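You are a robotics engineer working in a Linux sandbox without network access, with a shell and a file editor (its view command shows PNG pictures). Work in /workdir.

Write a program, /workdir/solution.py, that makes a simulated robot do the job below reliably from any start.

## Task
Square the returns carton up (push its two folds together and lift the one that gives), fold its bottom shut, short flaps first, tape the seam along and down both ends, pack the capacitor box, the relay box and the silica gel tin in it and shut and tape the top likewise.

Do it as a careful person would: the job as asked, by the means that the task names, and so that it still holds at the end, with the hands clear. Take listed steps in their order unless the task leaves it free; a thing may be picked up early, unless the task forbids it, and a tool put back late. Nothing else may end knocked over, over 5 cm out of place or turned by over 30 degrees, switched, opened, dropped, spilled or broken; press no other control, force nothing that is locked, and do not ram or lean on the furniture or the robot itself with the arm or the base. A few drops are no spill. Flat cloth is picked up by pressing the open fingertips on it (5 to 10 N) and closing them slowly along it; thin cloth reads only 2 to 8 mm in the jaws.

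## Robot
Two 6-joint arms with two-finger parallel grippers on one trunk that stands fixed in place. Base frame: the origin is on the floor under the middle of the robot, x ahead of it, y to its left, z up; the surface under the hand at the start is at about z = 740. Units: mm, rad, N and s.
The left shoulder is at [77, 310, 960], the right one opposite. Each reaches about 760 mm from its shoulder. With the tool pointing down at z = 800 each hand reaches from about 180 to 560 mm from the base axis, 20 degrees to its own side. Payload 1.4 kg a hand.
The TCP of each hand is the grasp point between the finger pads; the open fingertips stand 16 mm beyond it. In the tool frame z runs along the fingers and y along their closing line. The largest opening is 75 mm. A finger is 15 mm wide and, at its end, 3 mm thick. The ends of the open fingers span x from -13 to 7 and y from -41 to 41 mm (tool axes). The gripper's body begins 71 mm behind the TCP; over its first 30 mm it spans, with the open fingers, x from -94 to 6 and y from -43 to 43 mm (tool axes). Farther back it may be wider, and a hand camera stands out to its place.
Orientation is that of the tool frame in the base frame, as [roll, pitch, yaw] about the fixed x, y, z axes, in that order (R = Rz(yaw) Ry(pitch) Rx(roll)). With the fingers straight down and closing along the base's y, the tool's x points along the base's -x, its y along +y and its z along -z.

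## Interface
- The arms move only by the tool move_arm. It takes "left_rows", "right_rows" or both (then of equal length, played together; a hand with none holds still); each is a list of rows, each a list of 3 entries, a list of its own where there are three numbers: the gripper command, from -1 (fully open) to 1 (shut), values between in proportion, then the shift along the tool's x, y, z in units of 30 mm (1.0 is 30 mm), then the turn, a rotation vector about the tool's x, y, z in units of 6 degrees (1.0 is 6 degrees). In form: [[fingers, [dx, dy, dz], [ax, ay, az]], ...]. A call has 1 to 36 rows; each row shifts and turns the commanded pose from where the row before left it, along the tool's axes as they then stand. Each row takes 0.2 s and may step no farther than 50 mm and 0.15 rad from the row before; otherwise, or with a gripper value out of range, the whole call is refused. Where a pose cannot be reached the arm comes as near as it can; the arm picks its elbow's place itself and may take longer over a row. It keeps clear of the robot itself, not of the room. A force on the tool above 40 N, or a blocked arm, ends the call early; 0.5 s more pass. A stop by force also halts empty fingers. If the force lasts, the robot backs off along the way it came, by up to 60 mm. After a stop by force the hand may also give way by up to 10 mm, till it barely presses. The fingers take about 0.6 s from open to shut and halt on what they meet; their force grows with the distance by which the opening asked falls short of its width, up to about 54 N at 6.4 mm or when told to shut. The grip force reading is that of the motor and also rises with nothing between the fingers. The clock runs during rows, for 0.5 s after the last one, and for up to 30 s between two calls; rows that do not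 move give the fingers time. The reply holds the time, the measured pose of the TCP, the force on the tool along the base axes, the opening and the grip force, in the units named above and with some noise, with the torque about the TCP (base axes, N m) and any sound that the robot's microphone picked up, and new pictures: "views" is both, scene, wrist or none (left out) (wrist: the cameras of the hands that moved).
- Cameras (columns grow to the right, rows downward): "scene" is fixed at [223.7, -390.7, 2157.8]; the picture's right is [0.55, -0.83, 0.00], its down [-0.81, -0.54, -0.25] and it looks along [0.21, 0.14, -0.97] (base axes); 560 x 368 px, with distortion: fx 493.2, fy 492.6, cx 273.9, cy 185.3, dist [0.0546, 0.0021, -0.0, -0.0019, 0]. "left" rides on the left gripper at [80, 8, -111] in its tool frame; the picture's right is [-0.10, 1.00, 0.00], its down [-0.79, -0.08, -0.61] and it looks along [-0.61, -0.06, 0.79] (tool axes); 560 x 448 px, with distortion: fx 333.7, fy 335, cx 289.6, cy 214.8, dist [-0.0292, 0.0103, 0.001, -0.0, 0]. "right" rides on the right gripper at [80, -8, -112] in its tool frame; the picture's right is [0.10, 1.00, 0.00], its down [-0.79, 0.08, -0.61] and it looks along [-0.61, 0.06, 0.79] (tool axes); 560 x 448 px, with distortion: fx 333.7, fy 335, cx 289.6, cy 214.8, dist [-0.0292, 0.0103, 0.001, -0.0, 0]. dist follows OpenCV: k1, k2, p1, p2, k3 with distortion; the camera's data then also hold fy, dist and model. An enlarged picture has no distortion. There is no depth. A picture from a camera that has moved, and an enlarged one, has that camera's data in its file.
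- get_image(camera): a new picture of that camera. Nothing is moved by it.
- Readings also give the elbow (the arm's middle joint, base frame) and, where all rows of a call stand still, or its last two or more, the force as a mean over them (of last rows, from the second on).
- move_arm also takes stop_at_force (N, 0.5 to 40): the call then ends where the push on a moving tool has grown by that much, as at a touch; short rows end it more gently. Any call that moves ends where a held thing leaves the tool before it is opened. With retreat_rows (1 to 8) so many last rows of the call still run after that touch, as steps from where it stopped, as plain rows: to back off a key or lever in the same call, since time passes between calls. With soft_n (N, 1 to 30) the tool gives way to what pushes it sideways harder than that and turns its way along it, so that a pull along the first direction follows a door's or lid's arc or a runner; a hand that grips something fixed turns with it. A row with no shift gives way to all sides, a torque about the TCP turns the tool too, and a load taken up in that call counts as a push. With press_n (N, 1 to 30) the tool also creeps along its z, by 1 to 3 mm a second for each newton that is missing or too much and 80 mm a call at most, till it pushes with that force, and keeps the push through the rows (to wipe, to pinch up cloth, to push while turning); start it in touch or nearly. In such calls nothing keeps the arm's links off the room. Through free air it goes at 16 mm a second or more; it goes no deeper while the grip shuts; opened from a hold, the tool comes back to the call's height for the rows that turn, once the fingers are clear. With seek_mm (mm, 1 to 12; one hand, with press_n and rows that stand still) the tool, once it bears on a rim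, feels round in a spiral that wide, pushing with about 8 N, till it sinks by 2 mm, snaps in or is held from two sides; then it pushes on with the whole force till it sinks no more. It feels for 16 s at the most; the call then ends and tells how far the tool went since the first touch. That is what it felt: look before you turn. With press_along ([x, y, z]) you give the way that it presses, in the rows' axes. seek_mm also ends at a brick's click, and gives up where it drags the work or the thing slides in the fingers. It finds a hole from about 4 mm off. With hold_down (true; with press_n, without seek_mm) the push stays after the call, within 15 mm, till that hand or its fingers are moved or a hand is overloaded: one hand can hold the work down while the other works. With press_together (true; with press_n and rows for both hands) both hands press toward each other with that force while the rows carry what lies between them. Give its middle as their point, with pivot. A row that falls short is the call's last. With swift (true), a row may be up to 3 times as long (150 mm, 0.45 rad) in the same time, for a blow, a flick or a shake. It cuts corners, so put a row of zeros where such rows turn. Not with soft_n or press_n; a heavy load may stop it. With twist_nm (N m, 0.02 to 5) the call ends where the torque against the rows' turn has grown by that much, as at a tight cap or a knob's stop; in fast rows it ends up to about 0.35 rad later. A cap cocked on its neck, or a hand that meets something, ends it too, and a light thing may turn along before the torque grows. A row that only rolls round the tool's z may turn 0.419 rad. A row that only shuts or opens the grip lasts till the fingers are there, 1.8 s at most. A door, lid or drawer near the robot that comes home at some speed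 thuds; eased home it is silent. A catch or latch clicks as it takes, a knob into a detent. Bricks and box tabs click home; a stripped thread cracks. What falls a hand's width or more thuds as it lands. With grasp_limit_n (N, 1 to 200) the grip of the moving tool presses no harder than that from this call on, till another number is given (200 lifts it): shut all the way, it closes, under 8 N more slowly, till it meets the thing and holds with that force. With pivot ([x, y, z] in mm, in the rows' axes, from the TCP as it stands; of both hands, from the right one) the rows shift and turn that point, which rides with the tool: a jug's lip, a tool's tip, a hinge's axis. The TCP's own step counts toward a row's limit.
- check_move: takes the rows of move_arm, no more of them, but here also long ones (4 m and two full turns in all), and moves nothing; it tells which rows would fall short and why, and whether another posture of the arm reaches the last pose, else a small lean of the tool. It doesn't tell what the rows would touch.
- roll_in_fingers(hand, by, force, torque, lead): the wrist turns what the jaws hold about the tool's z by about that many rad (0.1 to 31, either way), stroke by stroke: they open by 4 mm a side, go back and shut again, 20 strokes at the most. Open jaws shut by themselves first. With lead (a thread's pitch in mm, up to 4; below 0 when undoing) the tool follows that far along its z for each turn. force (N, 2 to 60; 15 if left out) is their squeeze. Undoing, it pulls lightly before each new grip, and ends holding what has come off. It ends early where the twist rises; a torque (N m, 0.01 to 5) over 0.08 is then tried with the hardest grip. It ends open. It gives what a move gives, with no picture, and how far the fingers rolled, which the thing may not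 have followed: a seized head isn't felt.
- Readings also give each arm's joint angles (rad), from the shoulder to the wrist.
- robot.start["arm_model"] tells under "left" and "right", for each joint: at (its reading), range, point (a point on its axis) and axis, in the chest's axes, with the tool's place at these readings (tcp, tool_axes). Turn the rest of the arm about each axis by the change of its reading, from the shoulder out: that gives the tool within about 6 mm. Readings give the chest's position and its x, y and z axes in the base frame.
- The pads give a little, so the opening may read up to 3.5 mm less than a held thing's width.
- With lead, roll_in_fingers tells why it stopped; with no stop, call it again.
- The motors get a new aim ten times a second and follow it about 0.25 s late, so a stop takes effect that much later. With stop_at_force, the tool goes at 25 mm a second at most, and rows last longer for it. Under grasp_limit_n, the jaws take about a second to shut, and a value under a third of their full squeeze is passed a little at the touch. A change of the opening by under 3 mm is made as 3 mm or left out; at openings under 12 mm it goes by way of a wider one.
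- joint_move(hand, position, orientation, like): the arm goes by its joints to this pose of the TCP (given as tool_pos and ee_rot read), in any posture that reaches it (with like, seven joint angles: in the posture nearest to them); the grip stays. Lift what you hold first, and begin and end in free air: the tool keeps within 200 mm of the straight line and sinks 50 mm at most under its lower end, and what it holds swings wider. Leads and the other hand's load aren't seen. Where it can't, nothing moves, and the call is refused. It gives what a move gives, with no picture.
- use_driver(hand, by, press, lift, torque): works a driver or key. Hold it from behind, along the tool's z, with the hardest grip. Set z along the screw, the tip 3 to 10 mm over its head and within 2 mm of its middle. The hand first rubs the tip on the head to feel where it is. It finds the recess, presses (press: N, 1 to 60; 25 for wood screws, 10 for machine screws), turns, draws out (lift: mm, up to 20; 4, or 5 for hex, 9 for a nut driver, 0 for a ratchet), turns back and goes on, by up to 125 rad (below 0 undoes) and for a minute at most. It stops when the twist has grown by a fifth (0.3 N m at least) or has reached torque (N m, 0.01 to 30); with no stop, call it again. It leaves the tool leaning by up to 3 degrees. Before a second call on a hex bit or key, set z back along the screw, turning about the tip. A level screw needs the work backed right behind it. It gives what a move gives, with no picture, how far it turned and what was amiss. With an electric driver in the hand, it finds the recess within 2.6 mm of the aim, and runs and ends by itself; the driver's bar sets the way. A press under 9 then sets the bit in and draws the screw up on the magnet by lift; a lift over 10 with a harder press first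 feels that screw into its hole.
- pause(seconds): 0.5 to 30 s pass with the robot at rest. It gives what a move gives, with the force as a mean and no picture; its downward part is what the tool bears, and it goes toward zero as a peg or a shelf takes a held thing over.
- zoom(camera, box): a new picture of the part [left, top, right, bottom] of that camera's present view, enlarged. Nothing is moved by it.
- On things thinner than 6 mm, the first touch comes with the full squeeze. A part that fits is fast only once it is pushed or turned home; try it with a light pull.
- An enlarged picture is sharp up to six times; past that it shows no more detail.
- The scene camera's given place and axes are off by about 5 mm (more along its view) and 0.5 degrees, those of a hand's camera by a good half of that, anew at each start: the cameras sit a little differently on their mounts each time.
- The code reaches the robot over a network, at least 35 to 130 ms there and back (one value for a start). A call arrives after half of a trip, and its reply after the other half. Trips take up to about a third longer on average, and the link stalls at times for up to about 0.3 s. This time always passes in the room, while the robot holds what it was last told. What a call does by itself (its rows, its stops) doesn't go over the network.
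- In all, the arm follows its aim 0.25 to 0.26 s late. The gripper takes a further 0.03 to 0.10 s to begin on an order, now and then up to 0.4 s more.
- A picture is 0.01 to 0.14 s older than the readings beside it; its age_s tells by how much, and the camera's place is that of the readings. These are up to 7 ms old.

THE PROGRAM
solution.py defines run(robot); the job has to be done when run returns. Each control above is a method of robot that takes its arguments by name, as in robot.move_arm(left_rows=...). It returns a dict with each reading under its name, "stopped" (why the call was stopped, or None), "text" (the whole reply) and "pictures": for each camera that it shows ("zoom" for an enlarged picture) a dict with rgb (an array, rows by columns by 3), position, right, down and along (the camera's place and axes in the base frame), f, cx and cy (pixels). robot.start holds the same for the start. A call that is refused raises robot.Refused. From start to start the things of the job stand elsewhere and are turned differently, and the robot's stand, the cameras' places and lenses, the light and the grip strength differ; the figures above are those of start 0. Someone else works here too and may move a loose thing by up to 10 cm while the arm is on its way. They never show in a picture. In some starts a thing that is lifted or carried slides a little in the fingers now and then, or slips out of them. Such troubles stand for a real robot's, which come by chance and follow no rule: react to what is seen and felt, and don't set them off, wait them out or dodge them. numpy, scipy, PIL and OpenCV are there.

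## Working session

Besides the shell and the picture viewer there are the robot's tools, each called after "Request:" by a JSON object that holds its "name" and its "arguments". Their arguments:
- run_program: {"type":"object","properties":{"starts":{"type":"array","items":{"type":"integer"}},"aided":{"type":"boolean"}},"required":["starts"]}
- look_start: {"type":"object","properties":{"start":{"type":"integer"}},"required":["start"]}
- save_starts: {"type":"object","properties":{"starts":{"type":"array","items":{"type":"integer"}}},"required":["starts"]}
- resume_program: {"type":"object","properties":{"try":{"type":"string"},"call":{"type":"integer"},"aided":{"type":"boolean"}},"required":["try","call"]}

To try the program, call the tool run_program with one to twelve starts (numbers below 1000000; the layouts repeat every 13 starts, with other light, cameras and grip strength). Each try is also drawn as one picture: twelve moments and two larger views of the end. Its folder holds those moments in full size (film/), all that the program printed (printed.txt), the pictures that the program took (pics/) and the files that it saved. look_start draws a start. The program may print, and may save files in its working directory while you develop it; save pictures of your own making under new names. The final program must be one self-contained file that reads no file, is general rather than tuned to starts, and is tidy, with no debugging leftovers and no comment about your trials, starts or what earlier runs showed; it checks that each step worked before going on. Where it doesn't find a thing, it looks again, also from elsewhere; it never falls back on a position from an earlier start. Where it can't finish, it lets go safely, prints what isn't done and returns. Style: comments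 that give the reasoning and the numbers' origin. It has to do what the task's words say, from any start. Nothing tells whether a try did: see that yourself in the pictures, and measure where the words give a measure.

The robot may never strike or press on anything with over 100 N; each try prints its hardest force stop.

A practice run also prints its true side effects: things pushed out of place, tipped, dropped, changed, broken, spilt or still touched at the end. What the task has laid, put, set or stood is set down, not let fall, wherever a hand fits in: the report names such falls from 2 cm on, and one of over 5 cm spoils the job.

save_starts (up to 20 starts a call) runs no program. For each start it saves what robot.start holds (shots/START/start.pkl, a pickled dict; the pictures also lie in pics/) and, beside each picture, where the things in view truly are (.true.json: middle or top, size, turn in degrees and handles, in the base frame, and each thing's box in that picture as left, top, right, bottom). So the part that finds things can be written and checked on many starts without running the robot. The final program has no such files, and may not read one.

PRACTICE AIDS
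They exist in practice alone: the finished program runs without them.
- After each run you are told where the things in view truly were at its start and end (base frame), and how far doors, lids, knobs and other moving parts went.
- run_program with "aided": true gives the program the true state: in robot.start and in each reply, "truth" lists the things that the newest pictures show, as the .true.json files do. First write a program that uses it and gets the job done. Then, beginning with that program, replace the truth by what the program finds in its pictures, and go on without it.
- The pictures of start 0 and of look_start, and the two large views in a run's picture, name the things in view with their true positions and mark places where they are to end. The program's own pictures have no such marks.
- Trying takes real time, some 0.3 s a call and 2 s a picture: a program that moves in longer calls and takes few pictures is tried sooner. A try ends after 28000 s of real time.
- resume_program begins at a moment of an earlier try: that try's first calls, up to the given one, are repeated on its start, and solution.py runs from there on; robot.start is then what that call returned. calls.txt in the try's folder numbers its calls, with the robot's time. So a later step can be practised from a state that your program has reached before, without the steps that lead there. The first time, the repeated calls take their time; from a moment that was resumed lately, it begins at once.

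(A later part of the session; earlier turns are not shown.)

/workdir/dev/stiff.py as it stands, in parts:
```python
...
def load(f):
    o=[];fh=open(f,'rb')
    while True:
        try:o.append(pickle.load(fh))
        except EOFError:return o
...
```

```bash
cd /workdir; cat dev/gn.py dev/mock.py dev/mont.py dev/lib.py; cat solution.py
```

```text
from up import *
ROLLER=vec(138,-48,0)
GB=vec([-135,-17,0,22],[-100,-17,0,20],[29,0,0,62],[100,-15,0,30],[138,-44,0,27])
def gunR(t,psi):
    gx=-(np.cos(psi*DEG)*Z+np.sin(psi*DEG)*t);gy=-(np.cos(psi*DEG)*t-np.sin(psi*DEG)*Z);return np.c_[gx,gy,np.cross(gx,gy)]
def grasp(gx,lam,flip):
    z=vec(np.sin(lam*DEG),0,-np.cos(lam*DEG));y=-Y if flip else Y;return vec(gx,-17,0),np.c_[np.cross(y,z),y,z]
def gunbox(G,yaw):
    M=turn(Z,yaw*DEG);return [box(G+M@vec(60,0,0),(190,125,58),M),box(G+M@vec(-90,-17,0),(130,24,40),M)]
def carry(a,g):a.load['right']=np.c_[(GB[:,:3]-g[0])@g[1],GB[:,3]]
def roofpose(U,z,uu=-95,f=0,lean=62):
    return tip('left',down(U.yaw-90,lean),U.P(uu,0,z),-f*Z) if f else tip('left',down(U.yaw-90,lean),U.P(uu,0,z))
def roof(a,U,hz=187):
    a.travel({'left':roofpose(U,hz+85)},U.boxes((47,88,47,88)),{'left':-1})
    a.move({'left':roofpose(U,hz+45)},{'left':roofpose(U,hz+20,f=6)},{'left':roofpose(U,hz+6,f=16)},step=6,settle=2);one(a,'roof',['left']);state(a)
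def fetch(a,W,G=vec(496,-468,769),yaw=-12,y2=55):
    h='right';g=grasp(-55,0,0)
    def at(G,yaw,dz=0):M=turn(Z,yaw*DEG);return G+M@g[0]+dz*Z,M@g[1]
    a.travel({h:at(G,yaw,70)},W+gunbox(G,yaw),{h:-.6})
    a.move({h:at(G,yaw,-2)},step=15);a.fingers({h:1},4,grasp_limit_n=200);one(a,'grip',[h])
    a.move({h:at(G,yaw,20)},*[{h:at(G,y,20)} for y in np.linspace(yaw,y2,6)],{h:at(G,y2,0)},step=10)
    a.fingers({h:-.6});a.move({h:at(G,y2,70)})
    t=truth(a).get('red tape gun');print(t)
    G=vec(*t['centre']) if t and not MOCK else G+vec(1,8,0)
    g=grasp(-60,0,1)
    a.travel({h:at(G,y2,70)},W+gunbox(G,y2))
    a.move({h:at(G,y2,-4)},step=15);a.fingers({h:1},4);one(a,'grip',[h])
    a.move({h:at(G,y2,50)},step=8);carry(a,g);state(a,gun=True)
    return g
def gunpose(g,U,uu,z,psi,F=0*X,vv=0):
    R=gunR(-U.u,psi)@g[1];pt=(ROLLER-g[0])@g[1]
    return place('right',R,pt,U.P(uu,vv,z),F)
def roller(a,g):return a.point('right',(ROLLER-g[0])@g[1])
def trueroller(a,U):
    t=truth(a).get('red tape gun');return t and {k:t[k] for k in t if k not in('name','size','box')}
class Roll:
    def __init__(s,a,U,g):s.a,s.U,s.g=a,U,g;s.off=np.zeros(3)
    def loc(s):d=roller(s.a,s.g)-s.U.O;return np.array([d@s.U.u,d@s.U.v,d[2]])
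    def go(s,pts,tag,step=6,**k):
        a,U=s.a,s.U
        ok=a.move(*[{'right':gunpose(s.g,U,uu+s.off[0],z+s.off[2],psi,-fu*U.u-fz*Z,s.off[1])} for uu,z,psi,fu,fz in pts],step=step,settle=2,**k)
        one(a,tag);print('    roller',s.loc());return state(a)
    def fix(s,uu,z,psi):
        s.go([(uu,z,psi,0,0)],'free');s.off+=vec(uu,0,z)-s.loc();s.go([(uu,z,psi,0,0)],'fixed')
def gunpose(g,U,uu,z,psi,F=0*X,vv=0):
    R=gunR(-U.u,psi)@g[1];pt=(ROLLER-g[0])@g[1];w=U.P(uu,vv,z);p=w-R@pt
    q=inverse('right',p,R)[0];pts,ax=forward('right',q)[2:]
    L=[(w,F),(p+R@((vec(15,-8,0)-g[0])@g[1]),4*Z),(p+R@vec(-44,0,-70),4*Z)]
    tq=sum(np.array([np.cross(a,(x-o)/1000)@f for a,o in zip(ax,pts)]) for x,f in L)
    return forward('right',q+tq/STIFFNESS)[:2]
import sys,pickle,os,glob,importlib.util
sys.path.insert(0,'/workdir/dev')
import lib
from lib import *
class Mock:
    """kinematic stand-in: catches reach and collision warnings before a real try"""
    def __init__(s,start,run=None,clock=None):
        s.start=pickle.load(open(f'/workdir/shots/{start}/start.pkl','rb'))
        import json
        s.truth=json.load(open(f'/workdir/shots/{start}/pics/000_scene.true.json'))
        if isinstance(s.truth,dict):s.truth=s.truth['things']
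        for t in s.truth:
            if t['name'].endswith('left wall'):t['now']=10
        if run:
            f=open(glob.glob(f'/workdir/runs/{run:03d}_*')[0]+'/log.pkl','rb')
            try:
                while True:
                    r=pickle.load(f)[-1]
                    if r['clock']<=clock+.3:s.start.update(r)
            except EOFError:pass
        s.r={k:v for k,v in s.start.items() if k!='pictures'};s.r['text']='';s.r['stopped']=None
    def move_arm(s,**k):
        r=dict(s.r)
        for h in H:
            p=A(*r[h+'_tool_pos']);R=Ro.from_euler('xyz',r[h+'_ee_rot']).as_matrix()
            rows=k.get(h+'_rows',[])
            if 'stop_at_force' in k:rows=rows[:len(rows)//2]
            for g,d,a in rows:
                assert np.linalg.norm(d)*30<=50 and np.linalg.norm(a)*6*D<=.15,(d,a)
                p=p+R@A(*d)*30;R=R@Ro.from_rotvec(A(*a)*6*D).as_matrix()
            r[h+'_tool_pos']=p;r[h+'_ee_rot']=Ro.from_matrix(R).as_euler('xyz')
        r['clock']+=.5+.2*max(len(k.get(h+'_rows',[])) for h in H);s.r=r;return r
    def check_move(s,**k):return {'truth':s.truth,'text':''}
    def pause(s,**k):return s.r
    def get_image(s,camera):return {'pictures':{camera:s.start['pictures'][camera]}}
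    def zoom(s,camera,box):return {'pictures':{'zoom':s.start['pictures'][camera]}}
    def joint_move(s,hand,position,orientation,**k):
        s.r=dict(s.r);s.r[hand+'_tool_pos']=position;s.r[hand+'_ee_rot']=orientation;return s.r
if __name__=='__main__':
    os.makedirs('/tmp/mock',exist_ok=True);os.chdir('/tmp/mock')
    sp=importlib.util.spec_from_file_location('sol','/workdir/solution.py');m=importlib.util.module_from_spec(sp);sp.loader.exec_module(m)
    a=sys.argv[1:]
    try:m.run(Mock(int(a[0]),*([int(a[1]),float(a[2])] if len(a)>1 else [])))
    finally:
        sys.stdout=sys.__stdout__;L=open('out.txt').read().split('\n');last=''
        for l in L:
            if l.startswith(('WARN','COLL','!')):print(l.replace('np.float64','')[:120],'  after',last[:20])
            elif not l.startswith('   S'):last=l
        print('mock end',L[-3][:30] if len(L)>2 else '')
import sys,glob,cv2,numpy as np,os
# mont.py run pattern cols [scale]
run=sorted(glob.glob(f'/workdir/runs/{int(sys.argv[1]):03d}_*')) if sys.argv[1].isdigit() else [sys.argv[1]]
pats=sys.argv[2].split(',') if len(sys.argv)>2 else ['v*.png']
cols=int(sys.argv[3]) if len(sys.argv)>3 else 3
sc=float(sys.argv[4]) if len(sys.argv)>4 else 1
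fs=[f for r in run for p in pats for f in sorted(glob.glob(r+'/'+p)) if f.endswith(('.png','.jpg'))]
ims=[cv2.imread(f) for f in fs]
W=int(560*sc);ims=[cv2.resize(i,(W,int(i.shape[0]*W/i.shape[1])),interpolation=cv2.INTER_AREA if sc<1 else cv2.INTER_CUBIC) for i in ims]
for i,f in zip(ims,fs):
    cv2.putText(i,os.path.basename(f)[:-4],(3,14),0,.5,(0,0,0),3);cv2.putText(i,os.path.basename(f)[:-4],(3,14),0,.5,(0,255,255),1)
rows=[]
for i in range(0,len(ims),cols):
    r=ims[i:i+cols];h=max(a.shape[0] for a in r);o=np.zeros((h,W*cols,3),np.uint8)
    for j,a in enumerate(r):o[:a.shape[0],j*W:(j+1)*W]=a
    rows.append(o)
cv2.imwrite('/tmp/a.png',np.vstack(rows));print(len(ims),'pics')
import cv2,pickle,time,os
from kin import *
from geo import *
H=('left','right')
class Rig:
    def __init__(s,robot,cmd=None):
        s.robot=robot; s.r=robot.start; s.n=0; s.world=[TABLE]+BODY
        s.cmd={h:s.pose(h) for h in H}
        s.g={h:(-1.0 if s.r[h+'_grip_width']>70 else 1.0) for h in H}
    def pose(s,h):
        return np.array(s.r[h+'_tool_pos'],float),Ro.from_euler('xyz',s.r[h+'_ee_rot']).as_matrix()
    def say(s,tag=''):
        o=[f"[{tag}] t={s.r['clock']:.1f} stop={s.r['stopped']}"]
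        for h in H:
            p,R=s.pose(h);cp,cR=s.cmd[h]
            o.append(f"   {h[0]} p={p} err={p-cp} aerr={rv(R@cR.T)/D} F={np.array(s.r[h+'_wrist_force'])} T={s.r[h+'_ft_torque']} w={s.r[h+'_grip_width']} gf={s.r[h+'_gripper_force']}")
        ex=[l for l in s.r['text'].split('\n') if not l.startswith(('clock','left_','right_','chest'))]
        print('\n'.join(o+['   | '+l for l in ex]))
    def call(s,**k):
        s.r=s.robot.move_arm(**k)
        if not s.r['stopped'] and 'out of reach' not in s.r['text']:
            pickle.dump((dict(s.cmd),{k:v for k,v in s.r.items() if k not in('pictures','truth')}),open('log.pkl','ab'))
        return s.r
    def play(s,paths,views=None,**k):
        """paths: hand -> list of (p,R,g) one per row"""
        n=max(len(v) for v in paths.values())
        paths={h:list(v)+[v[-1]]*(n-len(v)) for h,v in paths.items()}
        for h,v in paths.items():
            w=min(worst(h,p,R,g,s.world,('tip','f1'))for p,R,g in v)
            m=min((ik(h,p,R)for p,R,g in v),key=lambda a:a[1])
            if m[1]<.02:print('WARN reach',h,round(m[1],2),m[0]/D)
            if w[0]<0:
                print('COLLIDES',h,w)
                if w[0]<-8: raise SystemExit
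        full={h:paths.get(h,[s.cmd[h]+(s.g[h],)]*n) for h in H}
        ag=min(armgap(balls('left',*a),balls('right',*b)) for a,b in zip(full['left'],full['right']))
        if ag<5:print('WARN arms',round(ag))
        for i in range(0,n,36):
            a={}
            for h,v in paths.items():
                p0,R0=s.cmd[h];rows=[]
                for p,R,g in v[i:i+36]:
                    rows.append([float(g),(R0.T@(p-p0)/30).tolist(),(rv(R0.T@R)/(6*D)).tolist()]);p0,R0=p,R
                a[h+'_rows']=rows;s.cmd[h]=(p0,R0);s.g[h]=g
            if views and i+36>=n: a['views']=views
            s.call(**a,**k)
            if s.r['stopped'] or 'out of reach' in s.r['text']:
                print('STOPPED',[l for l in s.r['text'].split('\n') if not l.startswith(('clock','left_','right_','chest')) and 'allow a turn' not in l])
                for h in paths: s.cmd[h]=s.pose(h)
                break
        return s.r
    def line(s,h,pts,step=30,astep=0.12,n=None):
        out=[];p0,R0=s.cmd[h];g=s.g[h]
        for w in pts:
            p=p0 if w[0] is None else np.array(w[0],float);R=R0 if len(w)<2 or w[1] is None else w[1]
            if len(w)>2:g=w[2]
            v=rv(R0.T@R);m=n or max(1,int(np.ceil(max(np.linalg.norm(p-p0)/step,np.linalg.norm(v)/astep))))
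            for i in range(1,m+1): out.append((p0+(p-p0)*i/m,R0@Ro.from_rotvec(v*i/m).as_matrix(),g))
            p0,R0=p,R
        return out
    def go(s,left=None,right=None,step=30,astep=0.12,hold=0,**k):
        P={}
        for h,v in (('left',left),('right',right)):
            if v is not None:
                P[h]=s.line(h,v if isinstance(v,list) else [v],step,astep);P[h]+=[P[h][-1]]*hold
        return s.play(P,**k)
    def jline(s,h,pts,step=40,astep=0.13):
        out=[];p0,R0=s.cmd[h];g=s.g[h]
        for w in pts:
            p,R=np.array(w[0],float),w[1]
            if len(w)>2:g=w[2]
            c0=ik(h,p0,R0)[0];c1,m=ik(h,p,R)
            if m<0.02: print('WARN target margin',h,round(m,2),p,c1/D)
            c1=np.clip(c1,LO+.01,HI-.01)
            for n in range(1,200):
                ps=[(p0,R0)]+[fk(h,c0+(c1-c0)*i/n) for i in range(1,n+1)]
                if all(np.linalg.norm(a[0]-b[0])<step and np.linalg.norm(rv(a[1].T@b[1]))<astep for a,b in zip(ps,ps[1:])):break
            out+=[(a,b,g) for a,b in ps[1:]];p0,R0=ps[-1]
        return out
    def jgo(s,left=None,right=None,step=40,astep=0.13,hold=1,**k):
        P={}
        for h,v in (('left',left),('right',right)):
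            if v is not None:
                P[h]=s.jline(h,v if isinstance(v,list) else [v],step,astep);P[h]+=[P[h][-1]]*hold
        return s.play(P,**k)
    def grip(s,h,g,n=2,**k):
        return s.play({h:[s.cmd[h]+(g,)]*n},**k)
    def pic(s,cam,name=None,box=None):
        r=s.robot.get_image(camera=cam) if box is None else s.robot.zoom(camera=cam,box=box)
        p=r['pictures'][cam if box is None else 'zoom']
        if name:
            s.n+=1;f=f'v{s.n:02d}_{name}'
            cv2.imwrite(f+'.png',p['rgb'][:,:,::-1]);pickle.dump((p,{k:v for k,v in s.r.items() if k!='pictures'},r.get('truth')),open(f+'.pkl','wb'))
        s.truth=r.get('truth')
        return p
    def look(s,pt,size=300,name='z',cam='scene'):
        c=s.robot.start['pictures'].get(cam) if cam=='scene' else None
        if c is None:
            if not hasattr(s,'sc') or cam!='scene': c=s.pic(cam)
            else: c=s.sc
        if cam=='scene': s.sc=c
        u=project(c,pt);d=(np.array(pt)-c['position'])@c['along'];w=size*c['f']/d/2
        hh,ww=c['rgb'].shape[:2];w2=min(w*ww/hh,ww/2);w=min(w,hh/2)
        x=np.clip(u[0],w2,ww-w2);y=np.clip(u[1],w,hh-w)
        return s.pic(cam,name,[int(x-w2),int(y-w),int(x+w2),int(y+w)])
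def project(c,P):
    d=np.asarray(P,float)-c['position'];z=d@c['along'];x=d@c['right']/z;y=d@c['down']/z
    if 'dist' in c:
        k1,k2,p1,p2,k3=c['dist'];r=x*x+y*y;f=1+k1*r+k2*r*r+k3*r**3
        x,y=x*f+2*p1*x*y+p2*(r+2*x*x),y*f+p1*(r+2*y*y)+2*p2*x*y
    return np.stack([c['cx']+c['f']*x,c['cy']+c.get('fy',c['f'])*y],-1)
def ray(c,uv):
    uv=np.asarray(uv,float);x=(uv[...,0]-c['cx'])/c['f'];y=(uv[...,1]-c['cy'])/c.get('fy',c['f'])
    if 'dist' in c:
        k1,k2,p1,p2,k3=c['dist'];x0,y0=x,y
        for _ in range(8):
            r=x*x+y*y;f=1+k1*r+k2*r*r+k3*r**3
            x,y=(x0-2*p1*x*y-p2*(r+2*x*x))/f,(y0-p1*(r+2*y*y)-2*p2*x*y)/f
    return x[...,None]*c['right']+y[...,None]*c['down']+c['along']
def onz(c,uv,z):
    d=ray(c,uv);return c['position']+d*((z-c['position'][2])/d[...,2])[...,None]
def T(truth,name):
    for t in truth or []:
        if t['name']==name: return t
GUN=False
TIP=A(-3,0,16)
def tip(p,R,*g): return (np.array(p,float)-R@TIP,R)+g
def one(g,tag,hs=H):
    o=f"{tag} t={g.r['clock']:.0f}"
    for h in hs:
        p,R=g.pose(h);cp,cR=g.cmd[h]
        o+=f" | {h[0]} tip={p+R@TIP} e={p-cp} F={np.array(g.r[h+'_wrist_force'])}"
        if g.r[h+'_grip_width']>.5 and g.r[h+'_grip_width']<74: o+=f" w={g.r[h+'_grip_width']}"
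    ex=[l for l in g.r['text'].split('\n') if not l.startswith(('clock','left_','right_','chest')) and 'allow a turn' not in l]
    print(o,*ex)
def state(g,tag=''):
    t=g.robot.check_move(right_rows=[[g.g['right'],[0,0,0],[0,0,0]]]).get('truth') or []
    o=[]
    for x in sorted(t,key=lambda x:x['name']):
        n=x['name'].replace('returns carton','')
        if 'now' in x and (abs(x['now'])<1 or 'back wall' in n):continue
        if 'now' in x:o.append(''.join(w[0] for w in n.split()).upper().replace('BBF','KBF').replace('BTF','KTF')+f"={x['now']:.0f}")
        elif n=='':o.append(f"C={x['centre']} yaw={x['yaw']} tilt={x['tilt']}")
        elif 'gun' in n and GUN:o.append(f"gun={x['centre']} yaw={x['yaw']} tilt={x['tilt']}")
        elif 'tape' in n and 'gun' not in n:o.append(str(x))
    print('   STATE',tag,*o)
    return t
KQ=A(280,350,350,30,11.5,9)
def jac(h,c,pt=None):
    p,R,P,Ax=fk(h,c,True);P=[P[0],P[1],P[2],P[3],P[4],P[4]]
    if pt is not None:p=pt
    return np.array([np.r_[np.cross(a,(p-o)/1000),a] for a,o in zip(Ax,P)]).T
def push(h,w,F,pt=None):
    """command that makes the hand, standing at w, push with F (N) at pt (default: fingertip)"""
    c=ik(h,w[0],w[1])[0]
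    if pt is None:pt=w[0]+w[1]@TIP
    return fk(h,c+jac(h,c,pt)[:3].T@np.asarray(F,float)/KQ)+tuple(w[2:])
def quiet():
    import sys
    sys.stdout=open('out.txt','w',buffering=1)
CAM={'left':A(80,8,-111),'right':A(80,-8,-112)}
def campose(h,target,direction,dist,minz=760,rolls=range(-180,180,10),ups=(12,20,27)):
    """tool pose that puts the camera at target - dist*direction with the target in the free upper part of the picture"""
    d=unit(direction);cp=np.array(target,float)-dist*d;best=None
    for up in ups:
      dt=A(-np.sin((38-up)*D),0,np.cos((38-up)*D))
      B=np.column_stack([dt,Y,np.cross(dt,Y)])
      for r in rolls:
        e=unit(np.cross(Z,d)) if abs(d[2])<.99 else Y;e=rot(d,r*D)@e
        R=np.column_stack([d,e,np.cross(d,e)])@B.T;p=cp-R@CAM[h]
        pts=[p+R@A(x,y,z) for x,y,z in [(0,41,16),(0,-41,16),(-94,70,-71),(-94,-70,-71),(6,70,-71),(6,-70,-71),(-44,0,-200)]]
        if min(q[2] for q in pts)<minz:continue
        m=ik(h,p,R)[1]
        if best is None or m>best[0]:best=(m,p,R)
    if best is None or best[0]<.03:print('WARN campose',best and best[0])
    return best[1],best[2]
def at(h,R,pt,P,F=(0,0,0),*g):
    """command that puts tool point pt at P while pushing with F"""
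    P=np.asarray(P,float)
    return push(h,(P-R@pt,R)+g,F,P)
def resumed(robot,run):
    """Rig for a resumed run: takes the commanded poses from that run's log"""
    import glob
    g=Rig(robot);best=None
    f=open(glob.glob(f'/workdir/runs/{run:03d}_*')[0]+'/log.pkl','rb') if isinstance(run,int) else open(f'/workdir/runs/{run}/log.pkl','rb')
    try:
        while True:
            c,r=pickle.load(f)
            if r['clock']<=robot.start['clock']+.3: best=c
    except EOFError: pass
    g.cmd=best
    return g
def sq(h,yaw,beta,phi):
    return Rz(yaw*D)@Ry(-phi*D)@down(-90*SIDE[h],beta)
def oline(g,h,pts,pt=TIP,step=15,astep=.1):
    """tool point pt goes straight through the waypoints (P,R[,grip]); the orientation follows the joints"""
    p0,R0=g.cmd[h];P0=p0+R0@pt;gr=g.g[h];out=[]
    for w in pts:
        P1,R1=np.array(w[0],float),w[1]
        if len(w)>2:gr=w[2]
        c0=ik(h,P0-R0@pt,R0)[0];c1=ik(h,P1-R1@pt,R1)[0]
        n=int(max(1,np.ceil(np.linalg.norm(P1-P0)/step),np.ceil(np.abs(c1-c0)[3:].sum()/astep*.8),np.ceil(np.linalg.norm(rv(R0.T@R1))/astep)))
        for i in range(1,n+1):
            R=fk(h,c0+(c1-c0)*i/n)[1];out.append((P0+(P1-P0)*i/n-R@pt,R,gr))
        P0,R0=P1,R1
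    m=min(ik(h,p,R)[1] for p,R,_ in out)
    if m<.02:print('WARN oline',h,round(m,2))
    return out

def gunR(t,psi):
    gx=-(np.cos(psi*D)*Z+np.sin(psi*D)*t);gy=-(np.cos(psi*D)*t-np.sin(psi*D)*Z);return np.column_stack([gx,gy,np.cross(gx,gy)])
def grasp(gx,lam,flip):
    z=A(np.sin(lam*D),0,-np.cos(lam*D));return A(gx,-17,0),tool(z,y=Y*(-1 if flip else 1))
ROLLER=A(138,-48,0)
def sync(g,h,p,R):
    g.r=g.robot.joint_move(hand=h,position=list(map(float,p)),orientation=Ro.from_matrix(R).as_euler('xyz').tolist());g.cmd[h]=(np.array(p,float),R)
def tapes(g):
    t=g.robot.check_move(right_rows=[[g.g['right'],[0,0,0],[0,0,0]]]).get('truth') or []
    return [x['name'] for x in t]
import sys; sys.path.insert(0,'/workdir/dev')
from gn import *
def run(robot):
    quiet()
    a=resumed(robot,'044_start6');U=Up(a,mock=(451,-148,-85))
    g=grasp(-60,0,1);carry(a,g);r=Roll(a,U,g);r.off[1]=-2;go=r.go
    a.move({'left':roofpose(U,250,-160)},step=10);state(a,'left off')
    a.travel({'left':(vec(470,330,850),down(-90,45))},U.boxes((90,90,90,90))+[box((550,260,765),(250,250,60))])
    go([(-40,201,25,0,6)],'top');r.off[1]=-8;go([(-80,201,45,0,6),(-110,201,55,0,6)],'top')
    go([(-130,201,60,0,3),(-155,201,60,0,0)],'edge');look(a,U.P(-100,0,180),250)
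    go([(-160,172,70,0,0)],'out')
    go([(-135,172,70,0,0)],'wall');go([(-120,155,70,0,0)],'wall');wrist(a,'left')
    go([(-95,140,70,0,0)],'fast',step=25);go([(-70,125,70,0,0)],'fast',step=25)
    wrist(a,'left');look(a,U.P(-80,0,180),300)
    go([(-190,150,40,0,0)],'away');wrist(a,'left')
    go([(-220,280,20,0,0)],'away');wrist(a,'left')
```

View /workdir/start0/pics/000_scene.png

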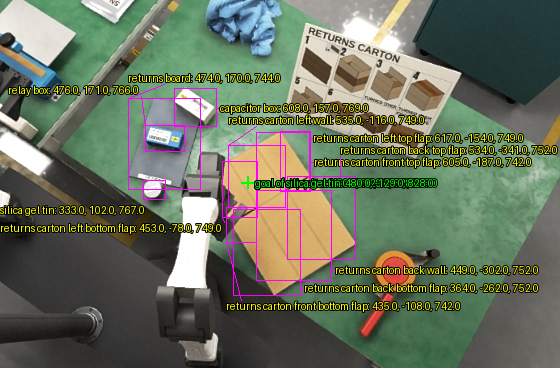

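```bash
cd /workdir; ls runs/049_start6 runs/049_start6/film runs/044_start6; cat shots/6/pics/000_scene.true.json | python3 -c "
import json,sys
t=json.load(sys.stdin)
for x in (t['things'] if isinstance(t,dict) else t): print(x)"; cat runs/049_start6/out.txt | head -60
```

```text
runs/044_start6:
calls.txt
film
film.png
log.pkl
out.txt
pics
printed.txt
solution.py
v01_s.pkl
v01_s.png
v02_s.pkl
v02_s.png
v03_s.pkl
v03_s.png
v04_w.pkl
v04_w.png

runs/049_start6:
calls.txt
film
film.png
log.pkl
out.txt
pics
printed.txt
solution.py
v01_s.pkl
v01_s.png
v02_w.pkl
v02_w.png
v03_w.pkl
v03_w.png
v04_s.pkl
v04_s.png
v05_w.pkl
v05_w.png
v06_w.pkl
v06_w.png

runs/049_start6/film:
00_359s.png
01_359s.png
02_380s.png
03_380s.png
04_380s.png
05_380s.png
06_380s.png
07_403s.png
08_403s.png
09_403s.png
10_403s.png
11_403s.png
{'name': 'returns carton', 'centre': [491.0, -7.0, 742.0], 'size': [240.0, 101.0, 4.0], 'yaw': -85.0, 'tilt': 0, 'foot_top_z': [740.0, 743.0]}
{'name': 'capacitor box', 'centre': [599.0, 328.0, 769.0], 'size': [110.0, 54.0, 42.0], 'yaw': -21.0, 'tilt': 0, 'foot_top_z': [748.0, 790.0], 'box': [140, 220, 174, 271]}
{'name': 'returns carton inside', 'top': [446.0, -11.0, 828.0], 'size': [228.0, 158.0], 'yaw': -85.0}
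{'name': 'relay box', 'centre': [494.0, 263.0, 766.0], 'size': [100.0, 48.0, 36.0], 'yaw': -79.0, 'tilt': 0, 'foot_top_z': [748.0, 784.0], 'box': [179, 245, 226, 290]}
{'name': 'silica gel tin', 'centre': [611.0, 190.0, 769.0], 'size': [52.0, 52.0, 47.0], 'yaw': -178.0, 'tilt': 14, 'foot_top_z': [739.0, 799.0], 'box': [193, 197, 215, 223]}
{'name': 'returns carton front bottom flap', 'centre': [397.0, -15.0, 742.0], 'handles': [[360.0, 21.0, 742.0]], 'moves': 'turns', 'axis': [-0.08, 1.0, 0.0], 'pivot': [440.0, -11.0, 742.0], 'now': 0.0, 'shut_open': [90.0, 0.0], 'box': [274, 213, 344, 283]}
{'name': 'returns carton left bottom flap', 'centre': [398.0, 21.0, 749.0], 'handles': [[366.0, -9.0, 750.0]], 'moves': 'turns', 'axis': [0.08, -1.0, 0.03], 'pivot': [441.0, 24.0, 749.0], 'now': 0.0, 'shut_open': [90.0, 0.0], 'box': [272, 213, 343, 282]}
{'name': 'returns carton back bottom flap', 'centre': [412.0, -184.0, 752.0], 'handles': [[380.0, -226.0, 752.0]], 'moves': 'turns', 'axis': [0.08, -1.0, 0.0], 'pivot': [455.0, -180.0, 752.0], 'now': 0.0, 'shut_open': [90.0, 0.0], 'box': [328, 157, 422, 220]}
{'name': 'returns carton left wall', 'centre': [488.0, 28.0, 749.0], 'moves': 'turns', 'axis': [-1.0, -0.08, 0.0], 'pivot': [495.0, -57.0, 750.0], 'now': 2.0, 'shut_open': [90.0, 0.0], 'box': [248, 183, 325, 255]}
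{'name': 'returns carton back wall', 'centre': [505.0, -176.0, 752.0], 'moves': 'turns', 'axis': [-1.0, -0.08, 0.0], 'pivot': [515.0, -296.0, 750.0], 'now': 178.0, 'shut_open': [90.0, 0.0], 'box': [300, 127, 400, 213]}
{'name': 'returns carton left top flap', 'centre': [578.0, 36.0, 749.0], 'handles': [[612.0, 39.0, 749.0]], 'moves': 'turns', 'axis': [-0.08, 1.0, -0.03], 'pivot': [535.0, 32.0, 749.0], 'now': 0.0, 'shut_open': [90.0, 0.0], 'box': [229, 158, 300, 223]}
{'name': 'returns carton front top flap', 'centre': [584.0, 1.0, 742.0], 'handles': [[619.0, 4.0, 742.0]], 'moves': 'turns', 'axis': [0.08, -1.0, 0.0], 'pivot': [541.0, -3.0, 742.0], 'now': 0.0, 'shut_open': [90.0, 0.0], 'box': [228, 156, 301, 221]}
{'name': 'returns board', 'centre': [492.0, 263.0, 744.0], 'size': [160.0, 260.0, 8.0], 'yaw': -79.0, 'tilt': 0, 'foot_top_z': [740.0, 748.0], 'box': [158, 209, 266, 335]}
{'name': 'returns carton back top flap', 'centre': [599.0, -168.0, 752.0], 'handles': [[633.0, -165.0, 752.0]], 'moves': 'turns', 'axis': [-0.08, 1.0, 0.0], 'pivot': [556.0, -172.0, 752.0], 'now': 0.0, 'shut_open': [90.0, 0.0], 'box': [281, 104, 372, 180]}
   S left off KBF=90 ton=[ 365 -154  876] y-85 t90 FBF=90 LBF=90 LW=89
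   | heard: rip, rip
top t=370 | l [470 315 842] e=[-1 -1  1] F=[-1 -1  0] | r [ 456  -50 1142] e=[-1  0  1] F=[-1 -2  1] w=21.8
    roller [-46.3  -0.3 204.6]
   S  KBF=90 ton=[ 365 -154  876] y-85 t90 FBF=90 LBF=90 LW=89
   | heard: rip, rip, rip, rip
top t=377 | l [470 315 842] e=[ 0 -1  1] F=[-1 -1  1] | r [ 438  108 1084] e=[ 1 -2 -2] F=[ 0 -2  0] w=21.8
    roller [-115.8   -7.3  198. ]
   S  KBF=90 ton=[ 365 -154  876] y-85 t90 FBF=90 LBF=90 LW=89
edge t=380 | l [470 315 842] e=[ 0 -1  1] F=[-1  0  0] | r [ 432  167 1075] e=[ 0  3 -7] F=[-2 -2 -4] w=21.8
    roller [-159.8   -6.5  203.5]
   S  KBF=90 ton=[ 365 -154  876] y-85 t90 FBF=90 LBF=90 LW=89
out t=384 | l [470 315 842] e=[ 0 -1  1] F=[-1 -1  0] | r [ 430  192 1017] e=[ 0  3 -7] F=[-1 -2 -4] w=21.8
    roller [-164.1   -6.8  176.1]
   S  KBF=90 ton=[ 365 -154  876] y-85 t90 FBF=90 LBF=90 LW=89 RBF=90
wall t=386 | l [470 315 842] e=[ 0 -1  1] F=[-1 -1  0] | r [ 433  167 1015] e=[ 0  3 -8] F=[ 0  2 -4] w=21.8
    roller [-138.7   -7.5  175.7]
   S  KBF=90 ton=[ 365 -154  876] y-85 t90 FBF=90 LBF=90 LW=89 RBF=90
wall t=388 | l [470 315 842] e=[ 0 -1  1] F=[ 0 -1  0] | r [433 154 998] e=[-1  4 -8] F=[ 1  3 -5] w=21.8
    roller [-125.    -7.1  158.3]
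   S  KBF=90 ton=[ 366 -167  876] y-84 t90 FBF=90 LBF=90 LW=89 RBF=90
fast t=389 | l [470 315 842] e=[ 0 -1  1] F=[-1  0  1] | r [436 128 982] e=[-1  3 -8] F=[ 1  3 -4] w=21.8
    roller [-98.9  -7.  143. ]
   S  KBF=90 ton=[ 368 -195  876] y-83 t90 FBF=90 LBF=90 LW=89 RBF=90
fast t=391 | l [470 315 842] e=[ 0 -1  1] F=[-1 -1  0] | r [438 103 967] e=[-1  3 -8] F=[ 0  2 -5] w=21.8
    roller [-74.3  -7.4 127.7]
   S  KBF=90 ton=[ 370 -221  876] y-82 t90 FBF=90 LBF=90 LW=89 RBF=90
   | heard: snap
away t=396 | l [470 315 842] e=[ 0 -1  1] F=[ 0 -1  0] | r [ 434  149 1070] e=[ 0  3 -7] F=[ 0 -1 -5] w=21.8
    roller [-195.2   -6.1  154.8]
   S  KBF=90 ton=[ 370 -221  876] y-82 t90 FBF=90 LBF=90 LW=89
away t=403 | l [470 315 842] e=[ 0 -1  1] F=[0 0 0] | r [ 437  112 1225] e=[ 0  3 -9] F=[ 0 -1 -5] w=21.8
    roller [-223.6   -7.5  284.6]
   S  KBF=90 ton=[ 370 -221  876] y-82 t90 FBF=90 LBF=90 LW=89
```

View /workdir/runs/044_start6/film.png

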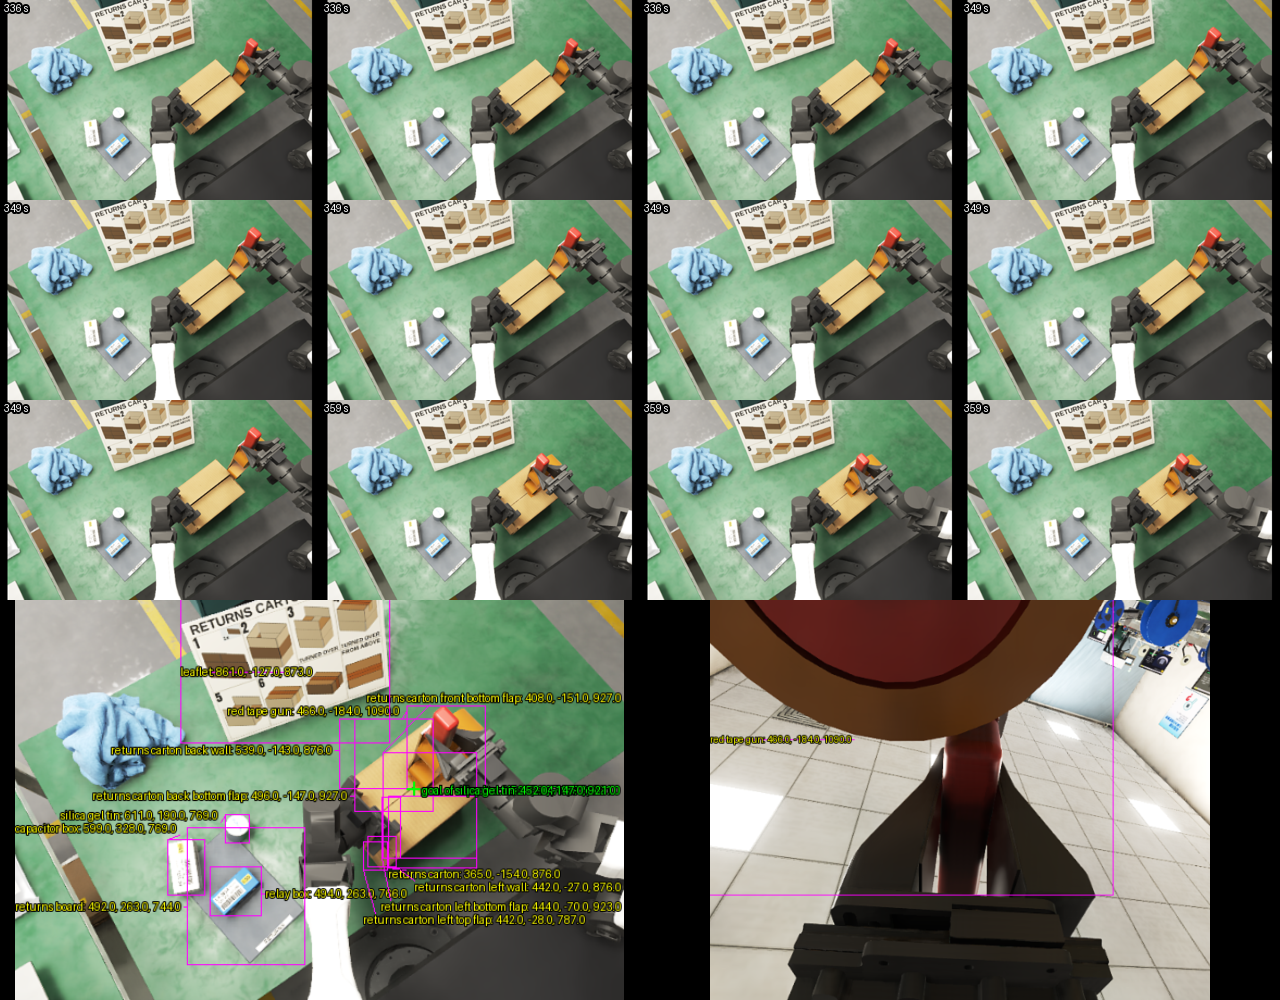

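```bash
cd /workdir; cat runs/044_start6/solution.py; cat runs/044_start6/out.txt; echo; cat runs/041_start6/solution.py; cat runs/042_start6/solution.py; for r in 036 037 038 039 040; do echo "## $r"; cat runs/${r}_start6/solution.py; done
```

```text
import sys; sys.path.insert(0,'/workdir/dev')
from gn import *
def run(robot):
    quiet()
    a=resumed(robot,'042_start6');U=Up(a,mock=(451,-148,-85))
    g=grasp(-60,0,1);carry(a,g);r=Roll(a,U,g);r.off[1]=6;go=r.go
    go([(160,135,10,0,0)],'free')
    go([(132,135,10,0,0)],'near')
    go([(132,135,10,4,0)],'4')
    go([(132,160,10,3,0)],'up')
    go([(132,190,10,3,0)],'up2')
    go([(132,205,10,2,0),(124,222,10,0,0)],'up3');look(a,U.P(100,0,180),250)
    go([(105,222,10,0,0),(105,203,10,0,0)],'down')
    go([(105,203,10,0,8)],'press')
    go([(60,203,10,0,10)],'top');look(a,U.P(100,0,180),250)
    go([(10,203,10,0,10)],'top');look(a,U.P(80,0,180),300);wrist(a,'left')
free t=338 | l [459 -56 935] e=[ 17 -21  35] F=[ 0  1 13] | r [ 486 -300 1076] e=[ -4   2 -23] F=[-2  0 -4] w=21.8
    roller [157.2   3.2 133. ]
   S  KBF=82 ton=[ 365 -154  876] y-85 t90 FBF=90 LBF=90 LW=89 RBF=90
near t=340 | l [459 -56 935] e=[ 17 -21  35] F=[-1  0 13] | r [ 485 -274 1078] e=[ -2   0 -22] F=[-1 -1 -4] w=21.8
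    roller [133.6   5.1 134.5]
   S  KBF=82 ton=[ 365 -154  876] y-85 t90 FBF=90 LBF=90 LW=89 RBF=90
4 t=342 | l [459 -56 935] e=[ 17 -21  35] F=[ 0  0 14] | r [ 485 -273 1078] e=[ -1 -16 -21] F=[ 1 -5 -6] w=21.8
    roller [130.3   4.9 134.6]
   S  KBF=82 ton=[ 365 -154  877] y-85 t90 FBF=90 LBF=90 LW=89 RBF=90
up t=344 | l [459 -56 935] e=[ 17 -21  35] F=[ 0  1 14] | r [ 484 -273 1101] e=[ -2 -12 -23] F=[ 1 -3 -5] w=21.8
    roller [130.8   3.  157.4]
   S  KBF=82 ton=[ 365 -154  877] y-85 t90 FBF=90 LBF=90 LW=89 RBF=90
   | heard: rip
up2 t=346 | l [460 -56 936] e=[ 17 -21  35] F=[-1  1 14] | r [ 484 -272 1131] e=[ -1 -10 -23] F=[ 0 -4 -6] w=21.8
    roller [129.    3.8 187.9]
   S  KBF=81 ton=[ 365 -153  878] y-85 t90 FBF=90 LBF=90 LW=89 RBF=90
   | heard: rip
up3 t=348 | l [461 -56 935] e=[ 18 -21  35] F=[ 1  1 14] | r [ 484 -265 1166] e=[ -1   1 -21] F=[ 1 -1 -5] w=21.8
    roller [124.5   4.6 222.3]
   S  KBF=80 ton=[ 365 -154  876] y-85 t90 FBF=90 LBF=90 LW=89 RBF=90
down t=351 | l [457 -56 934] e=[ 15 -21  34] F=[ 0  0 13] | r [ 482 -245 1160] e=[-1  1 -8] F=[ 1 -1  0] w=21.8
    roller [102.5  14.3 216.2]
   S  KBF=86 ton=[ 365 -154  876] y-85 t90 FBF=90 LBF=90 LW=89 RBF=90
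   | heard: rip
press t=353 | l [455 -56 933] e=[ 13 -21  33] F=[ 1  0 14] | r [ 483 -245 1153] e=[1 2 9] F=[-1  0  0] w=21.8
    roller [101.5  12.7 209.5]
   S  KBF=90 ton=[ 365 -154  876] y-85 t90 FBF=90 LBF=90 LW=89 RBF=90
   | heard: rip
top t=356 | l [455 -56 933] e=[ 13 -21  33] F=[ 0 -1 14] | r [ 479 -202 1152] e=[ 1  0 14] F=[-1 -1  2] w=21.8
    roller [ 59.1  12.7 208.7]
   S  KBF=90 ton=[ 365 -154  876] y-85 t90 FBF=90 LBF=90 LW=89 RBF=90
   | heard: rip, rip
top t=359 | l [455 -56 933] e=[ 12 -21  33] F=[ 0  0 14] | r [ 474 -152 1152] e=[ 1  0 13] F=[-1 -2  3] w=21.8
    roller [  7.7  11.2 208.2]
   S  KBF=90 ton=[ 365 -154  876] y-85 t90 FBF=90 LBF=90 LW=89 RBF=90

import sys; sys.path.insert(0,'/workdir/dev')
from up import *
def run(robot):
    quiet()
    a=resumed(robot,'039_start6');U=Up(a,mock=(442,-37,-84))
    F=(0,80,0,80)
    a.travel({'right':(vec(380,-400,980),down(20,25))},U.boxes(F),{'right':1})
    takeflap(a,U,1,F)
    U=At(445,-140,0);a.move({'left':pinchpose(U,1,0,dz=2)},{'left':pinchpose(U,1,0)},step=12);state(a,'dragged')
    a.travel({'right':ski(U,45)},U.boxes(F))
    for dz in(8,-4,-12):a.move({'right':ski(U,dz)},step=6);one(a,dz,['right']);state(a)
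    look(a,U.P(0,0,180),400)
    bend(a,U,1,(8,16));t=bend(a,U,1,(24,32,40,48))
    if not MOCK and t['back bottom flap']['now']<25:raise Abort
    a.move({'right':ski(U,40,-45)},step=10);a.travel({'right':(vec(380,-420,980),down(20,25))},U.boxes((0,88,48,88)))
    bend(a,U,1,(56,64,72,80,86));robot.pause(seconds=12);bend(a,U,1,(75,65,55,50),0);letgo(a,U,1,50)
    V=Up(a,mock=(445,-140,-90));takeflap(a,V,-1,(0,88,48,88))
    bend(a,V,-1,(8,16,24,32,40,48));bend(a,V,-1,(56,64,72,80,86));robot.pause(seconds=12);bend(a,V,-1,(75,65,55,50),0);letgo(a,V,-1,50)
    look(a,U.P(0,0,180),400)
import sys; sys.path.insert(0,'/workdir/dev')
from gn import *
def run(robot):
    quiet()
    a=resumed(robot,'041_start6');U=Up(a,mock=(451,-148,-85))
    roof(a,U);U=Up(a,mock=(451,-148,-85));W=U.boxes((90,90,90,90))
    g=fetch(a,W)
    a.travel({'right':gunpose(g,U,170,150,12)},W);one(a,'at wall');print(roller(a,g)-U.O,trueroller(a,U))
    look(a,U.P(100,0,200),450);wrist(a,'right');wrist(a,'left')
## 036
import sys; sys.path.insert(0,'/workdir/dev')
from up import *
def run(robot):
    quiet()
    a=resumed(robot,'035_start6');U=Up(a);print(U.O,U.yaw)
    W=U.boxes((0,0,0,0),U.th);R={}
    for h in HANDS:
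        s=-SIDE[h]
        R[h],m=a.best_turn(h,cands(U.yaw,[s*k for k in(90,75,60,45,30)],(20,30,40,50)),[short(U,h,al) for al in(-20,30,60,90,115)],U.boxes((0,115,0,115))+[box(U.P(-s*200,0,400),(400,600,400),np.c_[U.u,U.v,Z])],grip=1,enough=12);print('!',h,nice(R[h]),m)
    a.travel({h:tip(h,R[h],short(U,h,0,62,30)) for h in HANDS},W,{h:1 for h in HANDS})
    def go(als,off=4):
        a.move(*[{h:tip(h,R[h],short(U,h,al,62,off)) for h in HANDS} for al in als],step=8);one(a,als[-1]);state(a)
    go([0]);go([10,20,30]);go([40,50,60]);go([70,80,90]);look(a,U.P(0,0,180),400)
    go([80,70,60,50,40,30,20,10,0]);robot.pause(seconds=3);state(a)
    go(range(10,91,10));robot.pause(seconds=12);go([80,70,60,50,40,30,20,10,0])
    go(range(10,101,10));go([110,120]);go([130,140]);look(a,U.P(0,0,180),400);go(range(130,19,-10))
    robot.pause(seconds=3);state(a);look(a,U.P(0,0,180),400)
## 037
import sys; sys.path.insert(0,'/workdir/dev')
from sq import *
def run(robot):
    quiet()
    a=resumed(robot,'033_start6')
    C,yaw=frame(a);u,v,P=axes(C,yaw)
    robot.pause(seconds=28);state(a)
    a.move({'right':a.shifted('right',40*Z)},step=5);state(a,'off')
    a.move({'right':a.shifted('right',20*u+20*Z)},step=4);state(a,'r off')
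    a.move({'left':a.shifted('left',-40*u+10*Z)},step=5);state(a,'l off')
    for i in range(2):robot.pause(seconds=10);state(a,'wait')
## 038
import sys; sys.path.insert(0,'/workdir/dev')
from sq import *
from up import *
def run(robot):
    quiet()
    a=resumed(robot,'033_start6')
    C,yaw=frame(a);u,v,P=axes(C,yaw)
    for i in range(3):robot.pause(seconds=30)
    a.move({'right':a.shifted('right',40*Z)},{'right':a.shifted('right',20*u+60*Z)},step=5);state(a,'r off')
    a.move({'left':a.shifted('left',-40*u+10*Z)},step=5);state(a,'l off')
    standup(a,inc1=68,vend=35)
    U=Up(a);print(U.O,U.yaw)
    go=shorts(a,U)
    go(range(120,19,-10),10);robot.pause(seconds=2);state(a);look(a,U.P(0,0,180),400)
## 039
import sys; sys.path.insert(0,'/workdir/dev')
from up import *
def run(robot):
    quiet()
    a=resumed(robot,'038_start6');U=Up(a,mock=(442,-37,-84))
    robot.pause(seconds=20)
    a.move({h:a.shifted(h,45*Z) for h in HANDS},{h:a.shifted(h,110*Z-SIDE[h]*20*U.u) for h in HANDS},step=8);state(a)
    longs(a,Up(a,mock=(442,-37,-84)))
## 040
import sys; sys.path.insert(0,'/workdir/dev')
from up import *
def run(robot):
    quiet()
    a=resumed(robot,'039_start6')
    longs(a,Up(a,mock=(442,-37,-84)))
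```

```bash
cd /workdir; python3 dev/mont.py shots '[0-9]/pics/000_scene.png,1[0-2]/pics/000_scene.png' 4 0.8; python3 - <<'E'
import json,glob
for s in range(13):
    t=json.load(open(f'/workdir/shots/{s}/pics/000_scene.true.json'));t=t['things'] if isinstance(t,dict) else t
    print(s,[(x['name'],x.get('centre'),x.get('size'),x.get('yaw')) for x in t if not x['name'].startswith(('returns carton','capac','relay','silica'))])
E
```

```text
13 pics
0 [('returns board', [474.0, 170.0, 744.0], [160.0, 260.0, 8.0], -70.0)]
1 [('returns board', [348.0, 191.0, 744.0], [160.0, 260.0, 8.0], -103.0)]
2 [('returns board', [547.0, 168.0, 744.0], [160.0, 260.0, 8.0], -68.0)]
3 [('returns board', [503.0, 101.0, 744.0], [160.0, 260.0, 8.0], -76.0)]
4 [('returns board', [446.0, 65.0, 744.0], [160.0, 260.0, 8.0], -110.0)]
5 [('returns board', [536.0, 147.0, 744.0], [160.0, 260.0, 8.0], -92.0)]
6 [('returns board', [492.0, 263.0, 744.0], [160.0, 260.0, 8.0], -79.0)]
7 [('returns board', [385.0, 141.0, 744.0], [160.0, 260.0, 8.0], -81.0)]
8 [('returns board', [478.0, 105.0, 744.0], [160.0, 260.0, 8.0], -108.0)]
9 [('returns board', [464.0, 74.0, 744.0], [160.0, 260.0, 8.0], -95.0), ('red tape gun', [504.0, -667.0, 769.0], [307.0, 125.0, 58.0], 16.0)]
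10 [('returns board', [446.0, 200.0, 744.0], [160.0, 260.0, 8.0], -92.0)]
11 [('returns board', [530.0, 140.0, 744.0], [160.0, 260.0, 8.0], -90.0)]
12 []
```

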